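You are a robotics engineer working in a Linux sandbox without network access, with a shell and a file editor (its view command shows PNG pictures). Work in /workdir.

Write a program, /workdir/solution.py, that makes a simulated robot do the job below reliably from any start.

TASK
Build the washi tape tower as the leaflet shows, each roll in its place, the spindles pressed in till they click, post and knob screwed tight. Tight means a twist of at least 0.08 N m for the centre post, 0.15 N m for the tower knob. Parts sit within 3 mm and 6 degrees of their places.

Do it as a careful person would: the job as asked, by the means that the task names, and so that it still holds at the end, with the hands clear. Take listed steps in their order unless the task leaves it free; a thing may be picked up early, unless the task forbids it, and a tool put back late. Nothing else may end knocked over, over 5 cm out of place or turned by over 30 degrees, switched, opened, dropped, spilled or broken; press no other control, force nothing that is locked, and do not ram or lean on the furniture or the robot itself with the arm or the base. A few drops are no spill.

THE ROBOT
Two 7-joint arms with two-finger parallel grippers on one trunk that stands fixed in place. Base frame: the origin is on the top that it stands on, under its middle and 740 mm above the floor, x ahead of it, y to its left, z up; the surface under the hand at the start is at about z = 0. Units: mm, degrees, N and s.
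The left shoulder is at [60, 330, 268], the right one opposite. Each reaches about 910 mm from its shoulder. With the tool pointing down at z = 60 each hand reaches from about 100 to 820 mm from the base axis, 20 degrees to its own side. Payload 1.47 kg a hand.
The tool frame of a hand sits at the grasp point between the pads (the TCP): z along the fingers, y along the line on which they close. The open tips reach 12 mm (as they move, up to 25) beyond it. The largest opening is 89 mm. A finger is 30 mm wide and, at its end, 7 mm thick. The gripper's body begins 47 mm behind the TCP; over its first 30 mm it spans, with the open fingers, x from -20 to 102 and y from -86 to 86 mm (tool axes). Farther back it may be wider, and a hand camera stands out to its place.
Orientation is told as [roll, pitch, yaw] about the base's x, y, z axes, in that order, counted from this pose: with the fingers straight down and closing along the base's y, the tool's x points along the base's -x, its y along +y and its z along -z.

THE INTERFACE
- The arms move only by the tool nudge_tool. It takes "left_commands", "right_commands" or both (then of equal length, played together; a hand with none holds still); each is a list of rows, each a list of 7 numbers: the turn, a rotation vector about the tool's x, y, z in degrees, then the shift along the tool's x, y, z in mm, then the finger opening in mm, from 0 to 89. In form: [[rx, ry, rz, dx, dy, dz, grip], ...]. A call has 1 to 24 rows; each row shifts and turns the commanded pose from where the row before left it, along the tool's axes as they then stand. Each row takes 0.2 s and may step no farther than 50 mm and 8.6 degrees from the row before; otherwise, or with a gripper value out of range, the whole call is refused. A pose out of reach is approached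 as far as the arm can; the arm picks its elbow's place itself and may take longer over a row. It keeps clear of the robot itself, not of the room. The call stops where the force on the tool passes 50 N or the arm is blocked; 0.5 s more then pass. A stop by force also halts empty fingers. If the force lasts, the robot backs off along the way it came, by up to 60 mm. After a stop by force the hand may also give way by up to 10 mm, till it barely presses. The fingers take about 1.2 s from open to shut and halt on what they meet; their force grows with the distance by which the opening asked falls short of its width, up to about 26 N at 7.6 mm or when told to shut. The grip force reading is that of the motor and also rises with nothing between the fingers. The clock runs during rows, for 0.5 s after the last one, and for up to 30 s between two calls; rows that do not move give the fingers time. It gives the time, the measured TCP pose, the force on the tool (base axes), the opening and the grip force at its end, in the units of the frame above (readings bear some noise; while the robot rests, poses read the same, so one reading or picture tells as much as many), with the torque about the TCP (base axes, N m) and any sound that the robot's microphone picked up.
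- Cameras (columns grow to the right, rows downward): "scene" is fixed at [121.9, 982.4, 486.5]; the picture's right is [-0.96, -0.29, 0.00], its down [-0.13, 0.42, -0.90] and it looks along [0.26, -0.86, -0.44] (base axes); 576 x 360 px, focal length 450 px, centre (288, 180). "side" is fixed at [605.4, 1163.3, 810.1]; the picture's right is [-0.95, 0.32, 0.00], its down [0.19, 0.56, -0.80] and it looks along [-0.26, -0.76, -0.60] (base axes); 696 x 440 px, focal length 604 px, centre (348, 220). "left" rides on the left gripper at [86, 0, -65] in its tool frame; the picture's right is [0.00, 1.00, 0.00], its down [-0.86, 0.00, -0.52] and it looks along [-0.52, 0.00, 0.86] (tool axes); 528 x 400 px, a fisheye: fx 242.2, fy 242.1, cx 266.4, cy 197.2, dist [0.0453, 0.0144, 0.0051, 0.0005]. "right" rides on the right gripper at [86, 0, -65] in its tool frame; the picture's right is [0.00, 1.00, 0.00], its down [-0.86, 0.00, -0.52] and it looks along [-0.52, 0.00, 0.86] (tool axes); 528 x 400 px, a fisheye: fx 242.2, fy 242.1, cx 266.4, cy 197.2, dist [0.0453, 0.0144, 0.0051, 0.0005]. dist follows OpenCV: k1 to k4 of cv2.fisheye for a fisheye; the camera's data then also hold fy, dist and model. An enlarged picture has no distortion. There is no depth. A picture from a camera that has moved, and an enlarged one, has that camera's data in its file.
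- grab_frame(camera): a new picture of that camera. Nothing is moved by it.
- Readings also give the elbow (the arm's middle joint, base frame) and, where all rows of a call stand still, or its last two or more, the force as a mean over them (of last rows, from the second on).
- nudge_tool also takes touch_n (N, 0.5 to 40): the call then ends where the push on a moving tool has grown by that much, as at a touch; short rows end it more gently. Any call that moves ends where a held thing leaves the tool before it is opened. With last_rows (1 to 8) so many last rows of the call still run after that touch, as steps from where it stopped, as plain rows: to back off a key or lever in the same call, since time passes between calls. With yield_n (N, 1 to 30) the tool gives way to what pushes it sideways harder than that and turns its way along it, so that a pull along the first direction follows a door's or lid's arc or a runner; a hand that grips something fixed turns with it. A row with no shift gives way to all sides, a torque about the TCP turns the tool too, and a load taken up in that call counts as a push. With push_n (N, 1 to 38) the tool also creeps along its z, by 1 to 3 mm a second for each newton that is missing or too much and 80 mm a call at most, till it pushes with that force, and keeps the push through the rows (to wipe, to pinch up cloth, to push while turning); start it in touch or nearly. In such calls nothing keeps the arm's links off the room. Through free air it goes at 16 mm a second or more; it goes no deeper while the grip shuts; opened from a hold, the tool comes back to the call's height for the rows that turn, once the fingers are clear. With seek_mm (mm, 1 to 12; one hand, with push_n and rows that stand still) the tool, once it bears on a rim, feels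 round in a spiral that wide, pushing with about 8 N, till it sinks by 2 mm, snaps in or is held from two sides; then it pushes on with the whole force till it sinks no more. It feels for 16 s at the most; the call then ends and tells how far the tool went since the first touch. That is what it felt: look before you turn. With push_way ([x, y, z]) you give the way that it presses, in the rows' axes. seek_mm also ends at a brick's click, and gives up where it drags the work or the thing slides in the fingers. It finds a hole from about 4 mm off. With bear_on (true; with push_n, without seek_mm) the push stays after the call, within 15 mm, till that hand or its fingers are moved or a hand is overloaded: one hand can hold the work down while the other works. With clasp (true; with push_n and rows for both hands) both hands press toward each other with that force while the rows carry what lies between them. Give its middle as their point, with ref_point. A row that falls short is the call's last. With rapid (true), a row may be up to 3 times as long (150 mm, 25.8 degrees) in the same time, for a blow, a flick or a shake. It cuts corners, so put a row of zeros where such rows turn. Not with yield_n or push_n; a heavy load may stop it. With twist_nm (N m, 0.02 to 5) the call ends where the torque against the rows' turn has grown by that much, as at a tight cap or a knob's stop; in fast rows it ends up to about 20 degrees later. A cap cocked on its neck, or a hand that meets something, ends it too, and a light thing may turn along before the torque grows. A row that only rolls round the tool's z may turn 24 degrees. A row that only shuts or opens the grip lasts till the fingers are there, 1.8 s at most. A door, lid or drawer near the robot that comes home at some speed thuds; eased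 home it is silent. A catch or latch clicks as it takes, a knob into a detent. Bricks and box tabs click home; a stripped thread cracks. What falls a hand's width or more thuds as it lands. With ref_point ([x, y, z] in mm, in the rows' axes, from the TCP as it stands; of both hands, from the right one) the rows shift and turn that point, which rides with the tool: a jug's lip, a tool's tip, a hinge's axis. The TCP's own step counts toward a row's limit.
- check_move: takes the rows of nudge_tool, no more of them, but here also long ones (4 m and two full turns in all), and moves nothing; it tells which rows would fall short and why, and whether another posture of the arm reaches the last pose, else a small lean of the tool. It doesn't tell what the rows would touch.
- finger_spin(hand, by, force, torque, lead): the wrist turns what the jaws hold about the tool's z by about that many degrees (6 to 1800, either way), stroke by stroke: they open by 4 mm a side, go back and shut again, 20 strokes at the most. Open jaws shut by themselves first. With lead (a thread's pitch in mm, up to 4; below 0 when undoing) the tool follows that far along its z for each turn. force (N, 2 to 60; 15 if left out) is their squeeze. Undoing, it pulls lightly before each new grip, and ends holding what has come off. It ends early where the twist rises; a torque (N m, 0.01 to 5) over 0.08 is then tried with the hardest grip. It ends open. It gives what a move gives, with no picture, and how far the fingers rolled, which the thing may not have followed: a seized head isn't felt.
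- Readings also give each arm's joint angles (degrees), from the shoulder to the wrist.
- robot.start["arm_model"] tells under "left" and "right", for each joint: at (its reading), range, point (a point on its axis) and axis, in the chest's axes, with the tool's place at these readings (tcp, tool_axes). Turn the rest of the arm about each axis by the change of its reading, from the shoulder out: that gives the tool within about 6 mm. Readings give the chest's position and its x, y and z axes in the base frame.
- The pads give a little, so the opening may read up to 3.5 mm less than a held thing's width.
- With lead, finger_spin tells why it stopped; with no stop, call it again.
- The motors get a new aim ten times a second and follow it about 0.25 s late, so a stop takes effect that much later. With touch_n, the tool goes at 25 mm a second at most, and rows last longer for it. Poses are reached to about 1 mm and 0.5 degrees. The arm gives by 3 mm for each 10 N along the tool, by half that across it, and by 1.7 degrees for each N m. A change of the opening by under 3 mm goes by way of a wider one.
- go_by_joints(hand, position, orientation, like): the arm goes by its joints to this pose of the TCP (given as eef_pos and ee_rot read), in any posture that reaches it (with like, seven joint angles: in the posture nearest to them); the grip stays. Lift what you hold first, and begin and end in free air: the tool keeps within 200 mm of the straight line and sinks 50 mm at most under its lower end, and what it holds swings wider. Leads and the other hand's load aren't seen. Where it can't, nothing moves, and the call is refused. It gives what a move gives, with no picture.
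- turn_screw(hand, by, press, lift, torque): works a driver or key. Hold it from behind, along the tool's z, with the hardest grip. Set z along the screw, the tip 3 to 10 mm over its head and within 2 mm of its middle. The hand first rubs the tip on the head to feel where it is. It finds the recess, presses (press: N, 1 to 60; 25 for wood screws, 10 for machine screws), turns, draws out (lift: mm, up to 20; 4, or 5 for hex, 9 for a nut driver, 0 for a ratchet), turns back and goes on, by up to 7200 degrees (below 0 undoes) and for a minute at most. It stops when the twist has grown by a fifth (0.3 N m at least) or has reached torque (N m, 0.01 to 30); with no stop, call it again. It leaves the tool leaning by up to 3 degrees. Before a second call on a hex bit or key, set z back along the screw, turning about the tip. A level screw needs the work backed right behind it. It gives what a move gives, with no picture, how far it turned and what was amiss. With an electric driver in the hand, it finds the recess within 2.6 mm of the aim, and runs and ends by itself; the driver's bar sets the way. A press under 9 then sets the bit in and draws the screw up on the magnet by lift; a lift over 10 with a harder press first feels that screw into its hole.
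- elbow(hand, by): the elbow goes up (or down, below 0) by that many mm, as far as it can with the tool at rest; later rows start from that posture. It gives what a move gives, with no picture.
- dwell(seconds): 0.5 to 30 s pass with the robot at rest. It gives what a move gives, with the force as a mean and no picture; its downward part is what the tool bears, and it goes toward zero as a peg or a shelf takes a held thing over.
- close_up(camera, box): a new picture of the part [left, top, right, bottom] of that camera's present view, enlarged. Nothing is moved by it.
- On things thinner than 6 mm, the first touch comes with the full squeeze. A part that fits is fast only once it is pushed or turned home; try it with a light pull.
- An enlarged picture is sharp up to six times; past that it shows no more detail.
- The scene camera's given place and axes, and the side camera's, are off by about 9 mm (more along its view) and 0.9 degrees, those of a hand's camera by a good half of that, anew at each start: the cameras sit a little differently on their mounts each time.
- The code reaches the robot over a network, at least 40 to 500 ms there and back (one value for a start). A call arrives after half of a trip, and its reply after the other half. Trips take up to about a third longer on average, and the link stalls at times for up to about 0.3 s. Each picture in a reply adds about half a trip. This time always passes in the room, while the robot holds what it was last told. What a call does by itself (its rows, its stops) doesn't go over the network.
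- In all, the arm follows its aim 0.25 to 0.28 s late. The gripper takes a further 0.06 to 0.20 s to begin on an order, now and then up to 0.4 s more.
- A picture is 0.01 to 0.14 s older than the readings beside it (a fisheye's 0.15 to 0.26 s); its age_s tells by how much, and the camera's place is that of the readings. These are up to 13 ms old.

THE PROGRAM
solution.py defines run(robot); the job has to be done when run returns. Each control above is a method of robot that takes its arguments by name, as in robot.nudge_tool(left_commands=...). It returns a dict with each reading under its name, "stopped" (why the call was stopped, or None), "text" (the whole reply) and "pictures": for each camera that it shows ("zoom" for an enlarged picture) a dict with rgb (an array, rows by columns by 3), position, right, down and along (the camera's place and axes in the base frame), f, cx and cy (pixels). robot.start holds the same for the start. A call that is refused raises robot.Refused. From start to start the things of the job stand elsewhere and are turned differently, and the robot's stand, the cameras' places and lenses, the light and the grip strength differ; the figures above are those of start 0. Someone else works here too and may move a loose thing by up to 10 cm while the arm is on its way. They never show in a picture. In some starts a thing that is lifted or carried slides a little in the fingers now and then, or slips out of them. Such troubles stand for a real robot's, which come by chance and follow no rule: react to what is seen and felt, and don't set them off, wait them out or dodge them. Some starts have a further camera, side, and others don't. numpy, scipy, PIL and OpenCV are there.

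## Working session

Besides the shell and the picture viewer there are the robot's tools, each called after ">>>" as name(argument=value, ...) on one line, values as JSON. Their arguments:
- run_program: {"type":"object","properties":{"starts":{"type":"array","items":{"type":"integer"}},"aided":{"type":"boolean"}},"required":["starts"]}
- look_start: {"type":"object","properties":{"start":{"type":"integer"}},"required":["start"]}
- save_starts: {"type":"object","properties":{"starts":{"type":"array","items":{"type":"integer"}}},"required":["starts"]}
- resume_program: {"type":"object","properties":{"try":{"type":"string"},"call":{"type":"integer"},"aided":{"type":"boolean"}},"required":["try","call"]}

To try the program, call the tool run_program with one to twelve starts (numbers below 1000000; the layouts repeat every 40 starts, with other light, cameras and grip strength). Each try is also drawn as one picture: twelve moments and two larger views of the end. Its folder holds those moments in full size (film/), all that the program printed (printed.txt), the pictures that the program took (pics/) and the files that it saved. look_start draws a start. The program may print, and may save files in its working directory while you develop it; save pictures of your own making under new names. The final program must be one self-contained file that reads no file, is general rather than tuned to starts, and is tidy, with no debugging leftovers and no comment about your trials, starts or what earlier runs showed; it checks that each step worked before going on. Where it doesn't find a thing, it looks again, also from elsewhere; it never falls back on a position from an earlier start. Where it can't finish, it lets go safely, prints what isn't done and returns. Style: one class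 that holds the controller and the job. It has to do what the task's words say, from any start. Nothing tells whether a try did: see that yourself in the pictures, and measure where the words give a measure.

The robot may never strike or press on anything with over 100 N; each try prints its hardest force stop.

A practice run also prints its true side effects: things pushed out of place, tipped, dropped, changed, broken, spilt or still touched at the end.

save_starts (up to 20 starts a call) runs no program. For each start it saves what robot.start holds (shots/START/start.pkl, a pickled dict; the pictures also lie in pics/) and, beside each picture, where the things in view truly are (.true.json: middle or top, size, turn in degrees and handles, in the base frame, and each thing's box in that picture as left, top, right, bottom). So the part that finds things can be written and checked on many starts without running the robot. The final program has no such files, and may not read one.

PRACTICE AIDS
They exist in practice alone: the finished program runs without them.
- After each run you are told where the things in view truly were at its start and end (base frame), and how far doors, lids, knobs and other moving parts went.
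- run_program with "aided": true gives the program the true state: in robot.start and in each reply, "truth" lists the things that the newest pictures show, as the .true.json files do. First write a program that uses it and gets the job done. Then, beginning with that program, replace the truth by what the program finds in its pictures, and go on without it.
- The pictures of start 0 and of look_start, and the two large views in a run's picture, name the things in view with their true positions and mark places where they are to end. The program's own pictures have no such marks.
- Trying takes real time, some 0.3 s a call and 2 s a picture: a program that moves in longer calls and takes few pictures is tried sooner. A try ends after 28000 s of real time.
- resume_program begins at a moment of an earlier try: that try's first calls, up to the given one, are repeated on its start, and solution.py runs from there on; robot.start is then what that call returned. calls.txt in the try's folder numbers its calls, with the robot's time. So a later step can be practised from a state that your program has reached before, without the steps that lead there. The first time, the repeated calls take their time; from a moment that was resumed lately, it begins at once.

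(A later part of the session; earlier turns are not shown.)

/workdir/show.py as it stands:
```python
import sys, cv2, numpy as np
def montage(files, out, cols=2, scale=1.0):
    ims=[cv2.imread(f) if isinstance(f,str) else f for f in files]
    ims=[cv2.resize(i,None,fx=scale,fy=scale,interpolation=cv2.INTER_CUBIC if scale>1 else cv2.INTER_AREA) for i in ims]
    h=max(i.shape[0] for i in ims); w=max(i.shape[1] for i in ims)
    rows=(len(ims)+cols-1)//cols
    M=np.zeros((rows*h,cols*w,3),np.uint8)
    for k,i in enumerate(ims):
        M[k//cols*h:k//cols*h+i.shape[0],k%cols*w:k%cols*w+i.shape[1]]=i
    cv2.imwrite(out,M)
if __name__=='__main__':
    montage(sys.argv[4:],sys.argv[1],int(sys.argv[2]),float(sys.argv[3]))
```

```bash
cd /workdir && cat parts/50_survey.py parts/60_plan.py
```

```text
    # ------------------------------------------------------------------ finding the parts

    def seat(self, part):
        """Where a part's foot belongs."""
        socket = SOCKETS[self.sockets[part.ring]] if part.ring else np.zeros(3)
        return self.base.pos + self.base.rot @ socket + part.height * UP

    def things(self, but=()):
        """All that stands on the table, with the fitted parts where the base has them."""
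        for part in self.parts:
            if part.placed:
                part.pos, part.rot = self.seat(part), self.base.rot
        return [thing for thing in (self.base, *self.fixtures, *self.parts)
                if thing.pos is not None and not any(thing is other for other in but)]

    def frame(self):
        """The base and the parts that are fixed to it without play."""
        self.things()
        return [self.base] + [part for part in self.parts if part.placed and part.kind in ("post", "spindle")]

    def viewpoint(self, hand, pos, rot):
        """Travels to a pose, or as near to it as is easy for the arm."""
        for shoulder, far in ((self.arms[self.other(hand)].shoulder, 2000.0), (self.arms[hand].shoulder, 640.0)):
            radius = np.clip(self.flat(pos - shoulder), 290.0, far)
            pos = self.at_height(shoulder + radius * self.ray(self.heading(pos - shoulder)), pos[2])
        roll = self.wrist_angles(hand, pos, rot)[1]
        rot = self.turn(UP * (np.clip(roll, -150.0, 150.0) - roll)) @ rot
        if not self.reachable(hand, pos, rot):
            return False
        self.travel(hand, pos, rot)
        return True

    def find_base(self, hand):
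        """Looks for the base till one picture shows it clearly, and tells its rings by colour."""
        poses = [(self.turn(UP * angle), 0.0) for angle in range(0, 120, 6)]
        stands = [(330, 120, 90), (330, 330, -90), (330, 0, -90), (330, 480, 90),
                  (330, -100, 90), (330, 600, -90), (400, 200, 0), (400, -100, 0)]
        if self.base.pos is not None:
            stands = [(*(self.base.pos - 40.0 * self.ray(heading))[:2], heading) for heading in (-90, 0, 70)] + stands
        for x, y, heading in stands:
            if not self.viewpoint(hand, np.array([x, y, 320.0]), self.tool(heading)):
                continue
            base = self.candidates([self.grab(hand)], "base", poses, 1, {})[0]
            view = self.zoom(hand, [base], 15.0)
            built = [self.thing(part.kind, base.pos + base.rot @ socket + part.height * UP)
                     for part in self.parts if part.placed
                     for socket in (SOCKETS if part.ring else np.zeros((1, 3)))]
            quality = self.match([view], [base], [4, 4, 0.5 if self.arms[hand].calibrated else 6, 0, 0, 2], built)
            tints = []
            for socket in SOCKETS:
                points = base.pos + self.circle(23.6, 15.0, socket)[:, :3] @ base.rot.T
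                points = points[self.visible(view, points, built)]
                if len(points) > 5:
                    red, green, _ = np.median(self.sample(view, points[None])[0], 0) + 10.0
                    tints.append(np.log(red / green))
            self.log("base", base.pos, base.score, quality, tints)
            if quality > 0.5 and len(tints) == 3 and np.diff(np.sort(tints)).min() > 0.15:
                self.base.pos, self.base.rot = self.at_height(base.pos, 0.0), base.rot
                self.sockets = dict(zip(("green", "brown", "red"), np.argsort(tints)))
                return
        raise RuntimeError("the base is not to be seen")

    def calibrate(self, hand):
        """Finds the error of a hand camera's mount from views of the base from all round."""
        arm, views, rows, places = self.arms[hand], [], [], []
        azimuth = self.heading(self.base.pos - arm.shoulder)
        for roll, height, lean in ((-135, 220, 0), (-45, 260, -25), (45, 200, 0), (135, 280, 0),
                                   (0, 220, -15), (90, 240, 15), (-90, 240, 0)):
            pos = self.at_height(self.base.pos + 30.0 * self.ray(azimuth + roll), height)
            if len(views) == 4 or not self.viewpoint(hand, pos, self.tool(azimuth + roll, lean)):
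                continue
            view, seen = self.zoom(hand, [self.base], 15.0), self.thing("base", self.base.pos, self.base.rot)
            others = self.things(but=[self.base])
            if max(self.match([view], [seen], [spread, spread, 5, 0, 0, 2], others) for spread in (8, 3)) > 0.5:
                views.append(view)
                rows.append(np.hstack([view.axes, -np.eye(3)[:, :2]]))
                places.append(seen.pos)
                self.base.rot = seen.rot
        if len(views) < 3:
            raise RuntimeError("the base is not where it was seen")
        solution = np.linalg.lstsq(np.vstack(rows), -np.concatenate(places), rcond=None)[0]
        arm.mount[:3] += solution[:3]
        self.base.pos = self.at_height(solution[3:], 0.0)
        spread = [2, 2, 0, 0, 0, 1, 4, 4, 4, 0.6, 0.6, 0.6]
        quality = self.match(views, [self.base], spread, self.things(but=[self.base]), search=False)
        self.log("calibrated", hand, quality, self.base.pos, arm.mount)
        if quality < 0.5:
            arm.mount[:] = 0.0
            raise RuntimeError("the views of the base do not agree")
        arm.calibrated = True

    def survey_views(self, shift):
        """Pictures of the whole table round the base, from both directions."""
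        views = []
        for x, y, heading in ((90, 330, -70), (-70, 130, -110), (90, -60, -70), (-70, -260, -110), (70, -380, -80),
                              (-90, -230, 80), (90, -50, 70), (-90, 130, 90), (90, 300, 70), (-70, 420, 100)):
            pos = np.array([np.clip(self.base.pos[0], 310.0, 390.0) + x, self.base.pos[1] + y + shift, 300.0])
            if self.viewpoint("left", pos, self.tool(heading + 0.2 * shift)):
                views.append(self.grab("left"))
        return views

    def resting_poses(self, kind, fallen):
        """Groups of turns and heights at which a kind of part may rest on the table."""
        if kind == "plate":
            return [[(self.turn(UP * angle), 0.0) for angle in range(0, 120, 6)]]
        poses = [[(np.eye(3), 0.0)]]
        if kind == "post":
            poses.append([(np.eye(3), 4.0)])
        if fallen:
            poses.append([(self.turn(UP * angle) @ LYING, HANDLING[kind][0] / 2.0) for angle in range(0, 360, 10)])
        return poses

    def middle(self, thing):
        return thing.pos + thing.rot[:, 2] * max(solid[4] for solid in self.shapes[thing.kind].solids) / 2.0

    def identify(self, views, centre, reach):
        """Gives each part that is lost, or lay within reach of centre, the place that fits it best."""
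        loose = [part for part in self.parts
                 if not part.placed and (part.pos is None or self.flat(part.pos - centre) < reach)]
        x, y = MAP_X[None], MAP_Y[:, None]
        allowed = ((self.bare > 0.35) & (np.hypot(x - self.base.pos[0], y - self.base.pos[1]) > 76.0)
                   & (np.hypot(x - centre[0], y - centre[1]) < reach + 30.0))
        levels, offers, others = {}, [], self.things(but=loose)
        for kind in dict.fromkeys(part.kind for part in loose):
            parts = [part for part in loose if part.kind == kind]
            for poses in self.resting_poses(kind, any(part.disturbed for part in parts)):
                for thing in self.candidates(views, kind, poses, len(parts) + 3, levels, allowed):
                    near = [view for view in views if self.flat(thing.pos - view.origin) < 1.1 * view.origin[2]]
                    if thing.score < 0.2 or not near:
                        continue
                    spread = [1.5, 1.5, 0, 0, 0, 3 if len(poses) > 1 else 0]
                    merit = thing.score + self.match(near, [thing], spread, others, search=len(poses) > 1)
                    colour = self.colour(near, thing, others)
                    thing.colour = colour
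                    offers += [(merit - 0.08 * self.mismatch(part, colour), part, thing) for part in parts]
        settled = [part for part in self.parts if not part.placed and not any(part is other for other in loose)]
        for merit, part, thing in sorted(offers, key=lambda offer: -offer[0]):
            if merit > 0.75 and not any(other is part or self.overlap(thing, other) for other in settled):
                part.pos, part.rot = thing.pos, thing.rot
                settled.append(part)
                self.log("  found", part.name, part.pos, part.rot[:, 2], merit, thing.colour, self.mismatch(part, thing.colour))
        post = self.parts[0]
        if not post.placed and post.pos is not None and post.pos[2] == 4.0:
            self.fixtures[3:] = [self.thing("holder", self.at_height(post.pos, 0.0))]

    def overlap(self, first, second):
        widths = [70.0 if thing.kind == "plate" else HANDLING[thing.kind][0] for thing in (first, second)]
        return self.flat(self.middle(first) - self.middle(second)) < 0.45 * sum(widths)

    def survey(self):
        """Finds the base and all loose parts; looks again from elsewhere for those it misses."""
        self.set_grip("left", OPEN)
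        self.find_base("left")
        if not self.arms["left"].calibrated:
            self.calibrate("left")
        views = []
        for shift in (0.0, 90.0, -90.0):
            views += self.survey_views(shift)
            self.keep("survey", views)
            self.map_table(views)
            self.identify(views, self.base.pos, 1000.0)
            missing = [part for part in self.parts if part.pos is None]
            if not missing:
                return
            for part in missing:
                part.disturbed = True
        self.log("missing", [part.name for part in missing])

    def seek(self, part):
        """Looks for a lost part round the place where it was, on its seat, and all over the table."""
        part.disturbed, hand, views = True, self.hand, []
        if part.last_seen is not None and self.arms[hand].calibrated:
            self.set_grip(hand, OPEN)
            azimuth = self.heading(part.last_seen - self.arms[hand].shoulder)
            for roll in (-120.0, 0.0, 120.0):
                pos = self.at_height(part.last_seen + 30.0 * self.ray(azimuth + roll), 250.0)
                if self.viewpoint(hand, *self.keep_back(pos, self.tool(azimuth + roll))):
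                    views.append(self.grab(hand))
        if views:
            self.keep("seek", views)
            self.identify(views, part.last_seen, 150.0)
            if part.pos is None and self.flat(part.last_seen - self.seat(part)) < 60.0:
                part.placed = self.height_over_seat(part, 0.44) is not None
        if part.pos is None and not part.placed:
            self.survey()
        if part.pos is None and not part.placed:
            raise LookupError(f"the {part.name} is not to be seen anywhere")
    # ------------------------------------------------------------------ choosing a grasp

    def hand_points(self, gap):
        """Points on the surface of the hand, in the tool frame."""
        clouds = []
        for box in self.hand_boxes(gap):
            spans = [np.linspace(low, high, int((high - low) / 10.0) + 2) for low, high in zip(box[:3], box[3:])]
            grid = np.stack(np.meshgrid(*spans), -1).reshape(-1, 3)
            clouds.append(grid[((grid == box[:3]) | (grid == box[3:])).any(1)])
        return np.vstack(clouds)

    def clearance(self, points, things):
        """The least room between points and the table, leaflets, wall and things."""
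        x, y, z = points.T
        room = min((np.interp(y, MAP_Y, self.boards) + 0.55 * z - x).min() - 4.0, self.leaflet + 185.0 - x.max())
        for thing in things:
            if self.flat(thing.pos - points[0]) > 280.0:
                continue
            for cx, cy, radius, bottom, top in self.shapes[thing.kind].solids:
                upright = thing.rot[2, 2] > 0.9
                for along in [top] if upright else np.linspace(bottom, top, 5):
                    centre = thing.pos + thing.rot @ [cx, cy, along] + (0.0 if upright else radius) * UP
                    room = min(room, np.maximum(self.flat(points - centre) - radius, 4.0 * (z - centre[2])).min())
        return room

    def hands_over(self, point, nearest=208.0):
        """The hands whose wrist can stand over a point."""
        radii = {hand: self.flat(point - arm.shoulder) for hand, arm in self.arms.items()}
        return [hand for hand in radii if nearest < radii[hand] < 700.0 and radii[self.other(hand)] > 260.0]

    def merit(self, hand, pos, rot, cloud, things):
        """How good a pose is for the hand; not above zero if it cannot be used."""
        radius = self.flat(pos - WRIST * rot[:, 2] - self.arms[hand].shoulder)
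        roll = abs(self.wrist_angles(hand, pos, rot)[1])
        points = pos + cloud @ rot.T
        if (hand not in self.hands_over(pos - WRIST * rot[:, 2]) or roll > 160.0
                or points[cloud[:, 2] < -30.0, 2].min() < 6.0):
            return 0.0
        ease = 1.0 - roll / 700.0 - max(240.0 - radius, radius - 675.0, 0.0) / 60.0
        return (min(self.clearance(points, things), 25.0) - 3.0) * ease

    def grip_pose(self, part, rot, out):
        """Where the TCP stands to grip a part with these tool axes, out from the part's axis."""
        axis, tip = part.rot[:, 2], self.tips(part.width)
        slope = rot[:, 0] @ axis
        touch = np.clip(-16.0 * slope, -8.0, 8.0)
        point = part.pos + part.rot @ out + axis * (part.depth + (15.5 - abs(touch)) * abs(slope))
        pos = point - rot @ [touch, 0.0, tip]
        if abs(slope) > 0.95:
            pos = self.middle(part) - (tip - 8.0) * rot[:, 2]
        lowest = pos[2] + tip * rot[2, 2] - 15.5 * abs(rot[2, 0])
        return pos + max(2.0 - lowest, 0.0) * UP

    def grips(self, part, lean):
        """The tool axes and offsets with which a part can be gripped at this lean."""
        if part.kind == "plate":
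            return [(self.tool(self.heading(part.rot @ socket) + about, lean), 0.6 * socket)
                    for socket in SOCKETS for about in (0.0, 180.0)]
        if part.rot[2, 2] > 0.9:
            headings = np.arange(0.0, 360.0, 15.0)
        else:
            headings = self.heading(part.rot[:, 2]) + np.array([180.0] if lean else [0.0, 180.0])
        return [(self.tool(heading, lean), np.zeros(3)) for heading in headings]

    def seats(self, part):
        """The poses, alike for its shape, in which a part is brought to its seat."""
        return [self.thing(part.kind, self.seat(part) + 3.0 * UP, self.base.rot @ self.turn(UP * angle))
                for angle in range(0, 360, 120 if part.kind == "plate" else 15)]

    def stands(self, part):
        """Upright poses of a part on free spots of the table."""
        return [self.thing(part.kind, spot, self.turn(UP * angle))
                for spot in self.free_spots() for angle in range(0, 360, 30)]

    def beds(self, part):
        """Lying poses of a part on free spots, from which a leaning hand can stand it up."""
        beds, cloud, things = [], self.hand_points(part.width + 20.0), self.things(but=[part])
        for spot in self.free_spots():
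            for angle in self.heading(spot - self.arms["left"].shoulder) + np.array([-130, -100, -70, 70, 100, 130]):
                bed = SimpleNamespace(**vars(part))
                bed.pos, bed.rot = spot + part.width / 2.0 * UP, self.turn(UP * angle) @ LYING
                bed.pos = bed.pos + self.at_height(spot - self.middle(bed), 0.0)
                rot, out = self.grips(bed, -55.0)[0]
                pos = self.grip_pose(bed, rot, out)
                if self.merit("left", pos, rot, cloud, things) > 6.0 and self.reachable("left", pos, rot):
                    beds.append(bed)
        return beds

    def placing(self, hand, part, in_hand, rests, least=0.0):
        """The best of some poses for a part that lies like this in a hand, with the tool's axes."""
        cloud, things, options = self.hand_points(part.width + 10.0), self.things(but=[part]), []
        for rest in rests:
            rot = rest.rot @ in_hand[1].T
            pos = rest.pos - rot @ in_hand[0]
            beside = [thing for thing in things if thing is self.base or self.flat(thing.pos - rest.pos) > 5.0]
            options.append((self.merit(hand, pos, rot, cloud, beside), rest, pos, rot))
        for merit, rest, pos, rot in sorted(options, key=lambda option: -option[0])[:4]:
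            if merit > least and self.reachable(hand, pos, rot):
                return rest, rot
        return None

    def plan(self, part, rests, leans):
        """Chooses a hand and a grip with which a part can be taken to one of some poses."""
        things, cloud = self.things(but=[part]), self.hand_points(part.width + 20.0)
        for least in (9.0, 0.0):
            for lean in leans:
                for hand in self.arms:
                    picks = [(self.grip_pose(part, rot, out), rot, out) for rot, out in self.grips(part, lean)]
                    picks = [(self.merit(hand, *pick[:2], cloud, things), *pick) for pick in picks]
                    for merit, pos, rot, out in sorted(picks, key=lambda pick: -pick[0])[:6]:
                        in_hand = rot.T @ (part.pos - pos), rot.T @ part.rot
                        if (merit > least and self.reachable(hand, pos, rot)
                                and self.placing(hand, part, in_hand, rests, least / 3.0)):
                            self.log("plan", part.name, hand, "lean", lean, "heading", self.heading(rot[:, 0]), merit)
                            return hand, rot, out
        return None

    def free_spots(self):
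        """Places on the bare table, far from all things, from where a part is easily taken."""
        x, y = np.meshgrid(MAP_X[::10], MAP_Y[::10])
        spots = np.dstack([x, y, 0.0 * x])[(self.bare[::10, ::10] > 0.8) & (x < self.leaflet - 60.0)]
        radii = np.array([self.flat(spots - arm.shoulder) for arm in self.arms.values()])
        spots = spots[(radii.min(0) > 260.0) & (radii[0] < 640.0) & (spots[:, 0] > 150.0)
                      & (self.flat(spots - self.base.pos) < 330.0)]
        room = np.min([self.flat(spots - self.middle(thing)) - (75.0 if thing.kind in ("base", "plate", "column") else 35.0)
                       for thing in self.things()], 0)
        chosen = []
        for spot in spots[np.argsort(-room)][:max(int((room > 45.0).sum()), 1)]:
            if all(self.flat(spot - other) > 90.0 for other in chosen):
                chosen.append(spot)
        return chosen[:4]
```

```bash
cd /workdir && head -c 29000 parts/70_job.py
```

```text
    # ------------------------------------------------------------------ handling a part

    def hold(self, part):
        """Notes how a part lies in its hand."""
        pos, rot = self.pose(part.hand)
        part.in_hand = rot.T @ (part.pos - pos), rot.T @ part.rot

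    def holds(self, part):
        return part.hand is not None and abs(self.gap(part.hand) - part.width) < 5.0

    def track(self, part):
        """Brings the place of a held part up to date."""
        pos, rot = self.pose(part.hand)
        part.pos, part.rot = pos + rot @ part.in_hand[0], rot @ part.in_hand[1]
        if not self.holds(part):
            raise RuntimeError("it is not in the fingers")

    def descend(self, hand, z, limit):
        """Lowers the tool to a height. Returns False if it touches something before that."""
        tare = self.force(hand)
        for _ in range(4):
            if not self.shift(hand, (z - self.arms[hand].aim[0][2]) * UP, step=5.0, touch_n=limit):
                return True
            self.follow(hand, [], rest=3)
            self.log("touch", self.pose(hand)[0], self.force(hand) - tare)
            if (self.force(hand) - tare)[2] > 1.2:
                break
        return False

    def close_in(self, hand, pos):
        """Lowers the open fingers round a part."""
        self.descend(hand, pos[2] + 6.0, 4.0)
        if self.pose(hand)[0][2] < pos[2] + 9.0:
            self.shift(hand, pos - self.pose(hand)[0], step=3.0, rest=3, touch_n=4.0)
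        if self.pose(hand)[0][2] > pos[2] + 2.5:
            raise RuntimeError("the fingers met something on their way down")

    def grip(self, part, hand):
        """Shuts the fingers on a part, which they bring into their middle."""
        self.set_grip(hand, 0.0)
        pos, rot = self.pose(hand)
        part.pos = part.pos - rot[:, 1] * (rot[:, 1] @ (part.pos - pos))
        part.hand = hand
        self.hold(part)
        self.log("gripped", self.gap(hand), self.state[hand + "_grasp_force"], part.in_hand[0])
        self.track(part)

    def ready(self, hand, opening):
        if not self.arms[hand].calibrated:
            self.set_grip(hand, OPEN)
            self.calibrate(hand)
        self.arms[hand].grip = opening

    def grasp(self, part, hand, rot, out):
        """Looks at a part from close by and grips it."""
        self.ready(hand, part.width + 20.0)
        grasp, turns = part.rot.T @ rot, part.kind == "plate" or part.rot[2, 2] < 0.9
        self.travel(hand, self.grip_pose(part, rot, out) + 55.0 * UP, rot)
        view, seen = self.zoom(hand, [part], 16.0), self.thing(part.kind, part.pos, part.rot)
        quality = self.match([view], [seen], [3, 3, 0.1, 0, 0, 3 * turns], self.things(but=[part]))
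        self.log("pick", part.name, seen.pos, seen.pos - part.pos, "q", quality)
        self.keep("pick", [view], [seen])
        if quality < 0.28:
            raise RuntimeError("it is not where it was seen")
        part.pos, part.rot, rot = self.at_height(seen.pos, part.pos[2]), seen.rot, seen.rot @ grasp
        pos = self.grip_pose(part, rot, out)
        self.arrive(hand, [(pos + 45.0 * UP, rot)], rest=3)
        self.close_in(hand, pos)
        self.grip(part, hand)

    def line_up(self, part, foot, rot):
        """The tool pose near these axes that holds a part upright with its foot at a point."""
        offset, held = part.in_hand
        if part.kind == "plate":
            turn = self.heading((self.base.rot.T @ rot @ held)[:, 0])
            rot = self.base.rot @ self.turn(UP * 120.0 * np.round(turn / 120.0)) @ held.T
        else:
            tilt = np.degrees(np.cross((rot @ held)[:, 2], UP))
            rot = self.turn(tilt) @ rot if np.linalg.norm(tilt) > 0.5 else rot
        return foot - rot @ offset, rot

    def carry(self, part, rests, rise):
        """Takes a held part to the best of some poses, so much higher. Returns that pose."""
        found = self.placing(part.hand, part, part.in_hand, rests)
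        if not found:
            raise RuntimeError("the hand finds no room to set it down")
        rest, rot = found
        self.travel(part.hand, rest.pos + rise * UP - rot @ part.in_hand[0], rot,
                    max(120.0 + np.linalg.norm(part.in_hand[0]), 150.0))
        self.track(part)
        return rest

    def measure_tower(self, view):
        """Finds where the base stands now, which may have been pushed or turned a little."""
        frame, foot, best = self.frame(), self.at_height(self.base.pos, 0.0), (0.0, None)
        for angle in (0, -7, 7, -14, 14, -21, 21, -28, 28):
            turn = self.turn(UP * angle)
            seen = [self.thing(thing.kind, foot + turn @ (thing.pos - self.base.pos), turn @ thing.rot)
                    for thing in frame]
            quality = self.match([view], seen, [2.5, 2.5, 0.2, 0, 0, 2], self.things(but=frame))
            best = max(best, (quality, seen[0]), key=lambda found: found[0])
            if quality > 0.52:
                break
        self.log("  tower", best[1] and best[1].pos, best[1] and best[1].pos - self.base.pos, angle, best[1] and self.heading(best[1].rot[:, 0]), "q", best[0])
        self.base_lost = best[0] < 0.42
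        if self.base_lost:
            raise RuntimeError("the base is not where it was seen")
        self.base.pos, self.base.rot = best[1].pos, best[1].rot

    def measure_held(self, view, part):
        """Finds how a part really lies in the fingers, in which it may have slid or turned."""
        self.track(part)
        others, least, best = self.things(but=[part]), 0.3, None
        for spread in ([0.7, 0.4, 0.05, 0.2, 0.4, 0.5], [3, 0.4, 3, 0.2, 3, 0.5], [7, 0.4, 7, 0.2, 8, 0.5]):
            seen = self.thing(part.kind, part.pos, part.rot)
            spread[5] *= part.kind == "plate"
            quality = self.match([view], [seen], spread, others, view.tool[1])
            self.log("     try", view.tool[1].T @ (seen.pos - part.pos), self.turn_vector(view.tool[1].T @ seen.rot @ part.rot.T @ view.tool[1]), quality)
            if quality > least:
                best, least = seen, quality + 0.06
            least = max(least, 0.44)
        if best is not None:
            part.pos, part.rot = best.pos, best.rot
            self.hold(part)

    def present(self, part):
        """Carries a part over its seat, looks at both and lines them up."""
        hand = part.hand
        self.carry(part, self.seats(part), part.entry + 17.0 - part.height)
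        for _ in range(4):
            self.track(part)
            view = self.zoom(hand, [self.base, part])
            self.keep("present", [view], [part] + self.frame())
            self.measure_held(view, part)
            self.measure_tower(view)
            pos, rot = self.line_up(part, self.at_height(self.seat(part), part.entry + 20.0), self.arms[hand].aim[1])
            if np.linalg.norm(pos - self.arms[hand].aim[0]) < 4.0:
                self.arrive(hand, [(pos - 14.0 * UP, rot)], step=6.0, rest=3)
                return
            self.arrive(hand, [(pos, rot)])
        raise RuntimeError("it does not stay lined up")

    def feel_down(self, part, goal, tare):
        """Lowers a part in small steps over goal. Returns False if it bears on something first."""
        for _ in range(30):
            self.track(part)
            force = self.force(part.hand) - tare
            self.log("     ", part.pos - goal, force)
            if force[2] > 2.2:
                return False
            if part.pos[2] < goal[2] + 0.3:
                return True
            self.shift(part.hand, np.clip((goal - part.pos) * [0.8, 0.8, 1.0], -1.6, 1.6), rest=3)
        return False

    def press(self, hand, tare, load, steps=12):
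        """Presses down with a load, and gives way to what pushes the tool sideways."""
        for _ in range(steps):
            force = self.force(hand) - tare
            self.log("     press", self.pose(hand)[0], force)
            if abs(force[2] - load) < 1.0 + 0.12 * load and self.flat(force) < 1.5 + 0.45 * load:
                return
            self.shift(hand, np.clip((force - load * UP) * [0.13, 0.13, 0.33], -2.0, 2.0), rest=3)

    def feel_round(self, part, tare):
        """Slides a part that bears on a rim round in a spiral, till it sinks."""
        hand = part.hand
        self.press(hand, tare, 4.0, 4)
        (centre, rot), level = self.arms[hand].aim, self.pose(hand)[0][2]
        angles = np.arange(0.0, 2160.0, 22.5)
        spiral = centre + (0.4 + angles[:, None] / 1000.0) * self.ray(angles)
        for arc in spiral.reshape(-1, 4, 3):
            self.follow(hand, [(pos, rot) for pos in arc], rest=2)
            self.track(part)
            self.log("     round", arc[-1] - centre, part.pos - self.seat(part), self.force(hand) - tare)
            if self.pose(hand)[0][2] < level - 0.7:
                return

    def enter(self, part):
        """Brings a part into its hole or onto its pins. Returns the tool's force without a load."""
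        hand = part.hand
        tare = self.force(hand)
        floor = 85.0 if part.kind == "plate" else part.entry - 3.0
        for attempt in range(8):
            if self.feel_down(part, self.at_height(self.seat(part), floor), tare) or part.pos[2] < floor + 1.2:
                return tare
            if part.kind == "knob" or attempt > 2:
                self.feel_round(part, tare)
                self.press(hand, tare, 3.0, 5)
                self.track(part)
                if part.pos[2] < floor + 1.2:
                    return tare
            view = self.zoom(hand, [self.base, part])
            self.keep("contact", [view], [part] + self.frame())
            self.measure_tower(view)
            self.measure_held(view, part)
            self.log("contact", part.pos - self.seat(part), part.entry - part.height)
            self.shift(hand, 4.0 * UP, rest=0)
            lifted = self.at_height(self.seat(part), part.pos[2] + 3.0)
            self.follow(hand, [self.line_up(part, lifted, self.arms[hand].aim[1])], rest=3)
        raise RuntimeError("it does not go in")

    def rise(self, hand):
        pos, rot = self.arms[hand].aim
        self.follow(hand, [(pos + 16.0 * UP, rot)], step=8.0, rest=0)
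        self.arrive(hand, [(self.at_height(pos, max(pos[2] + 50.0, 160.0)), rot)])

    def release(self, part):
        """Opens the fingers a little and takes the hand up and away."""
        hand, part.hand = part.hand, None
        self.set_grip(hand, part.width + 10.0)
        self.rise(hand)

    def put_down(self, part, rests):
        """Sets a held part down on the table."""
        hand = part.hand
        rest = self.carry(part, rests, 40.0)
        self.measure_held(self.zoom(hand, [part], 16.0), part)
        pos, rot = self.arms[hand].aim
        if rest.rot[2, 2] > 0.9 and part.kind != "plate":
            pos, rot = self.line_up(part, rest.pos + 40.0 * UP, rot)
        self.arrive(hand, [(pos - 15.0 * UP, rot)], rest=3)
        tare = self.force(hand)
        self.descend(hand, pos[2] - 38.0, 3.0)
        self.press(hand, tare, 2.5, 6)
        self.press(hand, tare, 0.5, 3)
        self.track(part)
        self.log("put down", part.name, part.pos - rest.pos, part.rot[:, 2])
        part.pos, part.rot = self.at_height(part.pos, rest.pos[2]), rest.rot
        self.release(part)

    # ------------------------------------------------------------------ the steps of the job

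    def take(self, part):
        """Picks a part up so that it can be fitted; stands it up or moves it first where need be."""
        for _ in range(4):
            if part.pos is None:
                self.seek(part)
            if part.rot[2, 2] > 0.9:
                ways = [(self.seats, LEANS), (self.stands, LEANS)]
            else:
                ways = [(self.stands, (-45.0, -55.0)), (self.beds, (0.0,))]
            for poses, leans in ways:
                rests = poses(part)
                grip = self.plan(part, rests, leans)
                if grip:
                    break
            else:
                raise RuntimeError("no hand gets at it")
            self.grasp(part, *grip)
            self.shift(part.hand, 20.0 * UP, step=7.0, rest=0)
            self.track(part)
            if poses == self.seats:
                return
            self.put_down(part, rests)
        raise RuntimeError("no hand can take it to its seat")

    def insert(self, part):
        """Sets a held part onto its seat and lets go."""
        hand, self.clicked = part.hand, False
        self.present(part)
        if "roll" in part.kind:
            self.track(part)
            self.shift(hand, self.at_height(self.seat(part) - part.pos, -3.0), rest=3)
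            self.track(part)
            self.descend(hand, max(part.height + self.pose(hand)[0][2] - part.pos[2] + 0.5, 45.0), 3.0)
            self.track(part)
            if part.pos[2] > 74.0:
                raise RuntimeError("it does not go over the spindle")
            part.placed = True
        else:
            tare, part.placed = self.enter(part), True
            if part.kind == "spindle":
                self.click(hand, tare)
                part.fast = self.clicked
            else:
                self.press(hand, tare, 3.0, 8)
            self.press(hand, tare, 0.0)
            self.track(part)
        self.log("seated", part.pos - self.seat(part), self.clicked, self.popped)
        self.release(part)

    def click(self, hand, tare):
        """Presses down, harder each time, till something is heard to snap in."""
        for load in (5.0, 9.0, 14.0):
            self.press(hand, tare, load)
            if self.clicked:
                return

    def roll(self, hand):
        return self.wrist_angles(hand, *self.arms[hand].aim)[1]

    def spin(self, hand, roll, speed, lead=0.0, **guard):
        """Rolls the upright tool, and lets it follow a thread of this lead. Returns why it stopped."""
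        (pos, rot), angle = self.arms[hand].aim, roll - self.roll(hand)
        poses = [(pos + UP * lead * part / 360.0, self.turn(UP * part) @ rot) for part in angle * np.arange(1, 4) / 3]
        return self.follow(hand, poses, spin=speed, rest=0, **guard)

    def reach_for(self, part, roll):
        """Takes hold of a part on its seat from straight above. Returns the force without a load."""
        standing = SimpleNamespace(**vars(part))
        standing.pos, standing.rot = self.seat(part), self.base.rot
        for hand in self.hands_over(standing.pos):
            rot = self.tool(self.heading(standing.pos - self.arms[hand].shoulder) + roll)
            if self.reachable(hand, self.grip_pose(standing, rot, np.zeros(3)), rot):
                break
        else:
            raise RuntimeError("no hand can get straight over it")
        self.ready(hand, part.width + 12.0)
        self.travel(hand, self.grip_pose(standing, rot, np.zeros(3)) + 55.0 * UP, rot)
        standing.pos = self.seat(part) + self.check(part) * UP
        standing.pos[:2] = self.seat(part)[:2]
        self.close_in(hand, self.grip_pose(standing, rot, np.zeros(3)))
        tare = self.force(hand)
        self.grip(part, hand)
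        self.follow(hand, [], rest=3)
        return tare

    def regrip(self, part, roll, z):
        """Lets go, rolls the hand and takes hold again at a height. Returns the force without a load."""
        hand = part.hand
        self.follow(hand, [(self.pose(hand)[0], self.arms[hand].aim[1])], rest=0)
        self.set_grip(hand, part.width + 9.0)
        self.spin(hand, roll, 20.0)
        self.shift(hand, (z - self.pose(hand)[0][2]) * UP, rest=3)
        tare = self.force(hand)
        self.set_grip(hand, 0.0)
        self.follow(hand, [], rest=3)
        self.track(part)
        return tare

    def screw(self, part):
        """Screws a part down, stroke by stroke, till more twist than the task asks for is felt twice."""
        tare, hand = self.reach_for(part, 140.0), part.hand
        z, aim, felt = self.pose(hand)[0][2], 0.0, 0
        for stroke in range(30):
            self.press(hand, tare, 8.0 if aim else 5.0)
            before = self.roll(hand)
            if aim:
                stopped = self.spin(hand, before - 22.0, 1.0, twist_nm=aim)
                if stopped:
                    felt += 1
                elif aim > TIGHT[part.kind] + 0.035:
                    aim -= 0.01
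                else:
                    aim, felt = 0.0, 0
            else:
                stopped = self.spin(hand, -140.0, 5.0, 1.0, twist_nm=0.06)
                aim = TIGHT[part.kind] + 0.06 if stopped else 0.0
            self.log("stroke", stroke, before - self.roll(hand), bool(stopped), "aim", aim, self.pose(hand)[0], z, self.force(hand) - tare, self.state[hand + "_moment"][2], self.clicked, self.popped)
            z += (self.roll(hand) - before) / 360.0
            self.base.pos = self.at_height(self.pose(hand)[0], 0.0)
            if felt == 2:
                part.fast = True
                return self.press(hand, tare, 0.0)
            if self.roll(hand) < -110.0 or self.pose(hand)[0][2] < z - 2.5:
                tare = self.regrip(part, 140.0, z)
        raise RuntimeError("it does not get tight")

    def loosen(self, part):
        """Undoes a screwed part by most of a turn."""
        tare, hand = self.reach_for(part, -120.0), part.hand
        part.fast = False
        self.press(hand, tare, 6.0)
        self.spin(hand, 120.0, 5.0, 1.0)
        self.base.pos = self.at_height(self.pose(hand)[0], 0.0)
        self.press(hand, tare, 0.0)
        self.release(part)

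    def press_home(self, spindle):
        """Presses with shut fingers on a spindle, or on the plate where it lies on it."""
        for hand, about in ((hand, about) for hand in self.hands_over(self.base.pos) for about in (0.0, 180.0)):
            out = self.seat(spindle) - self.base.pos
            rot = self.tool(self.heading(out) + about)
            pos = self.at_height(self.base.pos + 0.9 * out, 90.0 + self.tips(0.0))
            if abs(self.wrist_angles(hand, pos, rot)[1]) < 150.0 and self.reachable(hand, pos, rot):
                break
        else:
            raise RuntimeError("no hand can get straight over a spindle")
        self.ready(hand, 0.0)
        before = self.seat(spindle)
        self.travel(hand, pos + 45.0 * UP, rot)
        self.measure_tower(self.zoom(hand, self.frame()))
        self.arrive(hand, [(self.at_height(pos + self.seat(spindle) - before, pos[2] + 12.0), rot)], rest=3)
        tare, self.clicked = self.force(hand), False
        self.descend(hand, pos[2] - 3.0, 3.0)
        self.click(hand, tare)
        self.rise(hand)

    def mend_spindles(self):
        """Presses all spindles home again, with the knob undone, after one was heard to pop out."""
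        if self.parts[-1].fast:
            self.loosen(self.parts[-1])
        for part in self.parts:
            if part.kind == "spindle" and part.placed:
                self.press_home(part)
        self.popped = False

    def fasten(self, part):
        """Screws a part tight, or presses a spindle in once more."""
        if part.kind == "spindle":
            self.press_home(part)
            part.fast = self.clicked
        else:
            self.screw(part)
            self.release(part)

    def height_over_seat(self, part, least):
        """Looks for a part on the tower, if need be from other sides. Returns how high it sits, or None."""
        hand = self.hand
        azimuth = self.heading(self.base.pos - self.arms[hand].shoulder)
        for roll in (None, -110.0, 0.0, 110.0):
            if roll is not None and not self.viewpoint(hand, self.at_height(self.seat(part), 190.0), self.tool(azimuth + roll)):
                continue
            view = self.zoom(hand, self.frame() + [self.thing(part.kind, self.seat(part))])
            self.measure_tower(view)
            seen = self.thing(part.kind, self.seat(part) + (0.0 if part.fast else 3.0) * UP, self.base.rot)
            play = 1.2 if "roll" in part.kind else 0.3
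            quality = self.match([view], [seen], [play, play, 2, 0, 0, 0], self.things(but=[part]))
            self.keep("inspect", [view], [seen] + self.frame())
            self.log("inspect", part.name, seen.pos - self.seat(part), "q", quality)
            if quality > least:
                return seen.pos[2] - self.seat(part)[2]
        return None

    def check(self, part):
        """Makes sure that a part is on the tower. Returns its height over its seat."""
        height = self.height_over_seat(part, 0.36)
        if height is None:
            part.pos, part.placed = self.seat(part), False
            raise RuntimeError("it is not seen on the tower")
        return height

    def recover(self, part):
        """Gets the hand into free air after a mishap and notes what has become of the part."""
        hand = self.hand
        if part.placed or part is self.base or not self.holds(part):
            if part.hand is not None:
                part.pos, part.hand = self.pose(hand)[0], None
            if not part.placed and part.pos is not None:
                part.last_seen, part.pos = part.pos, None
            self.open_up(hand)
        self.rise(hand)
        if self.base_lost:
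            self.find_base(hand)
            self.base_lost = False

    def fit(self, part):
        """Does one step of the leaflet, or what is left of it, and checks it."""
        if part.hand and part.mishaps % 2 == 0:
            self.put_down(part, self.stands(part))
        if not part.placed and part.pos is None:
            self.seek(part)
        if not part.placed:
            if not part.hand:
                self.take(part)
            self.insert(part)
        if self.popped:
            self.mend_spindles()
        if not part.fast:
            self.fasten(part)
        if self.check(part) > 2.5:
            part.fast = part.kind not in TIGHT
            raise RuntimeError("it is not down on its seat")
        if self.popped or not part.fast:
            raise RuntimeError("a spindle is not clicked in")

    def persist(self, step, part):
        """Does a step, and tries again where something goes amiss."""
        for part.mishaps in range(9):
            try:
                if part.mishaps:
                    self.recover(part)
                return step(part)
            except (RuntimeError, self.robot.Refused) as mishap:
                print(f"{part.name}: {mishap}")
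                self.log("TROUBLE", part.name, mishap, self.pose(self.hand)[0], self.gap(self.hand), self.clicked, self.popped)
        raise LookupError(f"the step with the {part.name} keeps failing")

    def prepare(self, base):
        """Finds all parts and makes sure that a hand can stand straight over the base."""
        self.park("right")
        self.park("left")
        self.survey()
        if not self.hands_over(base.pos, 232.0):
            self.slide(base)

    def slide(self, base):
        """Pinches the base by its stud and slides it to the nearest free place that a hand gets over."""
        rim, others = base.pos + self.circle(74.0, 0.0)[:, :3], self.things(but=[base])
        for way in (length * out for length in range(10, 160, 5) for out in self.ray(np.arange(0.0, 360.0, 10.0))):
            if (self.hands_over(base.pos + way, 238.0)
                    and self.clearance(np.vstack([rim + way / 2.0, rim + way]), others) > 5.0):
                grip = self.plan(base, [self.thing("base", base.pos + way, base.rot)], LEANS)
                if grip:
                    break
        else:
            raise LookupError("there is no room for the base within reach")
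        self.grasp(base, *grip)
        self.shift(base.hand, way, step=3.0, rest=3)
        self.track(base)
        self.release(base)
        self.measure_tower(self.zoom(self.hand, [base]))
        if not self.hands_over(base.pos, 225.0):
            raise RuntimeError("it has not followed the hand")

    def leave(self):
        """Sets down what is still held and takes both hands clear."""
        try:
            for part in self.parts:
                if self.holds(part) and not part.placed:
                    self.rise(part.hand)
                    self.put_down(part, self.stands(part))
        except (RuntimeError, self.robot.Refused) as mishap:
            print(f"Setting down failed: {mishap}")
        self.open_up(self.hand)
        try:
            self.park(self.hand)
        except (RuntimeError, self.robot.Refused) as mishap:
            print(f"Parking failed: {mishap}")

    def build(self):
        """Builds the tower, and tells what is not done if that fails."""
        undone = list(self.parts)
        try:
            self.persist(self.prepare, self.base)
            while undone:
                self.persist(self.fit, undone[0])
                undone.pop(0)
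            print("The tower is built.")
        except LookupError as reason:
            print(f"Stopped: {reason}. Not done: {', '.join(part.name for part in undone)}.")
        self.leave()
```

```bash
cd /workdir && tail -c +29001 parts/70_job.py; cat parts/90_debug.py mk.py exp3.py
```

```text
    def log(self, *items):
        def show(item):
            if isinstance(item, (np.ndarray, list)) and len(item) and not isinstance(item[0], str):
                return "[" + " ".join(f"{v:.2f}" for v in item) + "]"
            return f"{item:.3f}" if isinstance(item, (float, np.floating)) else str(item)
        with open("log.txt", "a") as file:
            print(f"{self.state['time']:.0f}", *map(show, items), file=file)

    def keep(self, tag, views, things=()):
        import copy
        import pickle
        bare = [SimpleNamespace(**{k: v for k, v in vars(view).items() if k not in ("smooth", "plan")}) for view in views]
        for view in bare:
            view.rgb = cv2.imencode(".jpg", np.ascontiguousarray(view.rgb), [cv2.IMWRITE_JPEG_QUALITY, 97, cv2.IMWRITE_JPEG_SAMPLING_FACTOR, cv2.IMWRITE_JPEG_SAMPLING_FACTOR_444])[1]
        with open("kept.pkl", "ab") as file:
            pickle.dump(dict(tag=tag, time=self.state["time"], views=bare, things=copy.deepcopy(list(things)), base=self.base,
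                             parts=self.parts, sockets=self.sockets, fixtures=self.fixtures,
                             mount={h: a.mount for h, a in self.arms.items()}), file)



def run(robot):
    TowerBuilder(robot).build()
"""mk.py [exp.py]: builds solution.py (with debugging), optionally with an experiment appended"""
import sys,glob
src=''.join(open(f).read() for f in sorted(glob.glob('/workdir/parts/*.py')))
for e in sys.argv[1:]: src+='\n\n'+open(e).read()
open('/workdir/solution.py','w').write(src)
compile(src,'solution.py','exec'); print(len(src))
class Experiment(TowerBuilder):
    tested = False
    def insert(self, part):
        if part.kind == "knob" and not self.tested:
            self.tested = True
            hand = part.hand
            for trial, off in enumerate([(0, 0), (1.2, 0), (-0.6, 1.0), (-0.6, -1.0), (0, 0), (1.2, 0)]):
                self.present(part)
                off = np.array([*off, 0.0])
                tare = self.force(hand)
                self.log("TRIAL", trial, off, "tool x", self.heading(self.pose(hand)[1][:, 0]), "in hand", part.in_hand[0])
                if not self.feel_down(part, self.at_height(self.seat(part) + off, 96.0), tare) and part.pos[2] > 97.2:
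                    if trial < 4:
                        self.feel_round(part, tare)
                    else:
                        reply = self.call("nudge_tool", **{hand + "_commands": [[0.0] * 7] * 3}, push_n=5.0, seek_mm=3.0)
                        self.log("SEEK", [l for l in reply["text"].splitlines() if "seek" in l or "stop" in l or "felt" in l or "sank" in l][:3])
                        self.arms[hand].aim = (self.pose(hand)[0], self.arms[hand].aim[1])
                        self.follow(hand, [], rest=3)
                self.press(hand, tare, 3.0, 5)
                self.press(hand, tare, 0.0, 5)
                self.track(part)
                self.log("RESULT", trial, part.pos - self.seat(part), "tool frame", self.pose(hand)[1].T @ (part.pos - self.seat(part)), self.force(hand) - tare)
                self.rise(hand)
        super().insert(part)

    def undo_test(self, part):
        tare, hand = self.reach_for(part, 0.0), part.hand
        for limit in ((0.06, 0.08, 0.1, 0.12, 0.14, 0.17) if part.kind == "post" else (0.1, 0.13, 0.16, 0.19, 0.22, 0.26)):
            self.press(hand, tare, 8.0)
            before = self.roll(hand)
            stopped = self.spin(hand, before + 10.0, 0.5, twist_nm=limit)
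            self.log("UNDO", part.kind, limit, self.roll(hand) - before, bool(stopped), self.state[hand + "_moment"][2])
            if not stopped:
                break
        self.press(hand, tare, 0.0)
        self.base.pos = self.at_height(self.pose(hand)[0], 0.0)
        self.release(part)
        part.fast = False


def run(robot):
    builder = Experiment(robot)
    builder.persist(builder.prepare, builder.base)
    full = builder.base.pos[0] < 320 and builder.base.pos[1] > 300
    if full:
        builder.tested = True
    for part in builder.parts:
        if full or "roll" not in part.kind:
            builder.persist(builder.fit, part)
            if part.kind in TIGHT and not full:
                builder.undo_test(part)
                if part.kind == "knob":
                    builder.persist(builder.fit, part)
                    builder.popped = True
                builder.persist(builder.fit, part)
    builder.leave()
```

```bash
cd /workdir && ls; ls runs 2>/dev/null | tail; ls -d */020* 2>/dev/null; cat harness.py t9.py edit.py
```

```text
built.py
cal0.py
cal_start0.pkl
edit.py
exp1.py
exp2.py
exp3.py
exp_survey.py
harness.py
kin.py
lib0.py
meas.py
meas2.py
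meas3.py
meas4.py
mk.py
parts
parts_v1
parts_v2
pics
runs
shots
show.py
solution.py
start0
stats.py
t1.py
t2.py
t3.py
t4.py
t5.py
t6.py
t7.py
t8.py
t9.py
v
017_start2
017_start3
017_start4
018_start2
019_start2
019_start3
020_start1
020_start3
020_start5
020_start8
runs/020_start1
runs/020_start3
runs/020_start5
runs/020_start8
import pickle,glob,json,numpy as np,cv2,time,types,sys
from types import SimpleNamespace
from show import montage
def load():
    src=''.join(open(f).read() for f in sorted(glob.glob('/workdir/parts/*.py')))
    open('/workdir/built.py','w').write(src)
    import importlib,built; importlib.reload(built); return built
S=load()
def builder(n=0):
    return S.TowerBuilder(SimpleNamespace(start=pickle.load(open(f'/workdir/shots/{n if n<28 else 0}/start.pkl','rb'))))
def toview(b,p,hand='left',gap=88.8):
    v=b.view(p.get('hand',hand),p); v.tag=p['tag']; v.gap=gap
    if 'rot' in p:
        from lib0 import rmat
        v.tool=(np.array(p['tcp']),rmat(p['rot']))
    else: v.tool=p['tcp']
    return v
def truth(n):
    T={}
    for f in glob.glob(f'/workdir/shots/{n}/pics/*.true.json'):
        for t in json.load(open(f))['things']: T[(t['name'],tuple(t['centre']))]=t
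    return list(T.values())
def draw(b,v,things,others=(),k=1,col=(0,255,255)):
    im=cv2.resize(v.rgb[...,::-1],None,fx=k,fy=k,interpolation=cv2.INTER_CUBIC)
    if things:
        P,_=b.outline(v,things,others)
        for u in b.project(v,P): cv2.circle(im,tuple(np.rint((u+.5)*k-.5).astype(int).tolist()),0 if k==1 else 1,col,-1)
    return im
def survey(run,n):
    b=builder(n); V,base,mount=pickle.load(open(f'/workdir/runs/{run}_start{n}/views.pkl','rb')); b.arms['left'].mount=mount; b.base=base
    return b,V,truth(n)
SURV=[('014',19),('015',0),('015',1),('015',7),('015',24)]
def kept(run):
    f=open(f'/workdir/runs/{run}/kept.pkl','rb'); out=[]
    while True:
        try: k=pickle.load(f)
        except EOFError: break
        for v in k['views']:
            if v.rgb.ndim<3: v.rgb=cv2.imdecode(v.rgb,1)
        out.append(k)
    return out
def restore(k,n=0):
    import copy
    b=builder(n); k=copy.deepcopy({a:c for a,c in k.items() if a!='views'})
    b.base,b.parts,b.sockets,b.fixtures=k['base'],k['parts'],k['sockets'],k['fixtures']
    for h in b.arms: b.arms[h].mount=k['mount'][h]
    b.log=lambda *a:None; b.keep=lambda *a:None
    return b
from harness import *
K=kept('020_start5')
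k=[k for k in K if k['tag']=='seek'][0]
b=restore(k); views=k['views']; part=b.parts[1]
old=[kk for kk in K if kk['tag']=='survey'][0]
bo=restore(old); bo.parts=[kk for kk in K if kk['tag']=='pick'][0]['parts']
X,Y=np.meshgrid(np.arange(200,640,2.),np.arange(-60,460,2.))
G=np.dstack([X,Y,0*X])
def flat(b,v,things):
    c=np.log(b.sample(v,G)+10); eye=b.camera(v)[0]
    w=np.clip(1-(b.flat(G-eye)/(1.3*eye[2]))**2,0,1)*b.visible(v,G,things)
    w=cv2.erode(w.astype(np.float32),np.ones((3,3)))
    m=cv2.GaussianBlur(c*(w>0)[...,None],(0,0),12)/(cv2.GaussianBlur((w>0).astype(np.float32),(0,0),12)[...,None]+1e-3)
    return c-m,w
F=[flat(bo,v,bo.things()) for v in old['views']]
W=sum(w for _,w in F); ref=sum(c*w[...,None] for c,w in F)/(W[...,None]+1e-6)
N=[flat(b,v,b.things(but=[part])) for v in views]
show=lambda c,w:(np.clip(128+300*c[...,::-1],0,255)*(w>0)[...,None]).astype(np.uint8)
row=[show(ref,W)]+[show(c,w) for c,w in N]
D=[np.linalg.norm(c-ref,axis=2)*(w>0)*(W>0) for c,w in N]
ws=sum(w*(W>0) for _,w in N)
tot=sum(np.minimum(d,.3)*w for d,(_,w) in zip(D,N))/(ws+.05)
g=lambda d:cv2.cvtColor(np.clip(d*800,0,255).astype(np.uint8),cv2.COLOR_GRAY2BGR)
cv2.imwrite('v/a.png',cv2.resize(np.vstack([np.hstack(row),np.hstack([g(tot)]+[g(d) for d in D])]),None,fx=1.8,fy=1.8))
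import re
class F:
    def __init__(s,name): s.p='/workdir/parts/'+name; s.s=open(s.p).read()
    def sub(s,name,new):
        m=re.search(r'    (@staticmethod\n    )?def '+name+r'\(.*?(?=\n    def |\n    @|\n    # ---|\Z)',s.s,re.S)
        assert m,name
        s.s=s.s[:m.start()]+(new.strip('\n')+'\n' if new.strip() else '')+s.s[m.end()+(0 if new.strip() else 1):]; return s
    def rep(s,a,b,n=1):
        assert s.s.count(a)>=1,a
        assert n==0 or s.s.count(a)==n,(a,s.s.count(a))
        s.s=s.s.replace(a,b); return s
    def save(s): open(s.p,'w').write(s.s)
```

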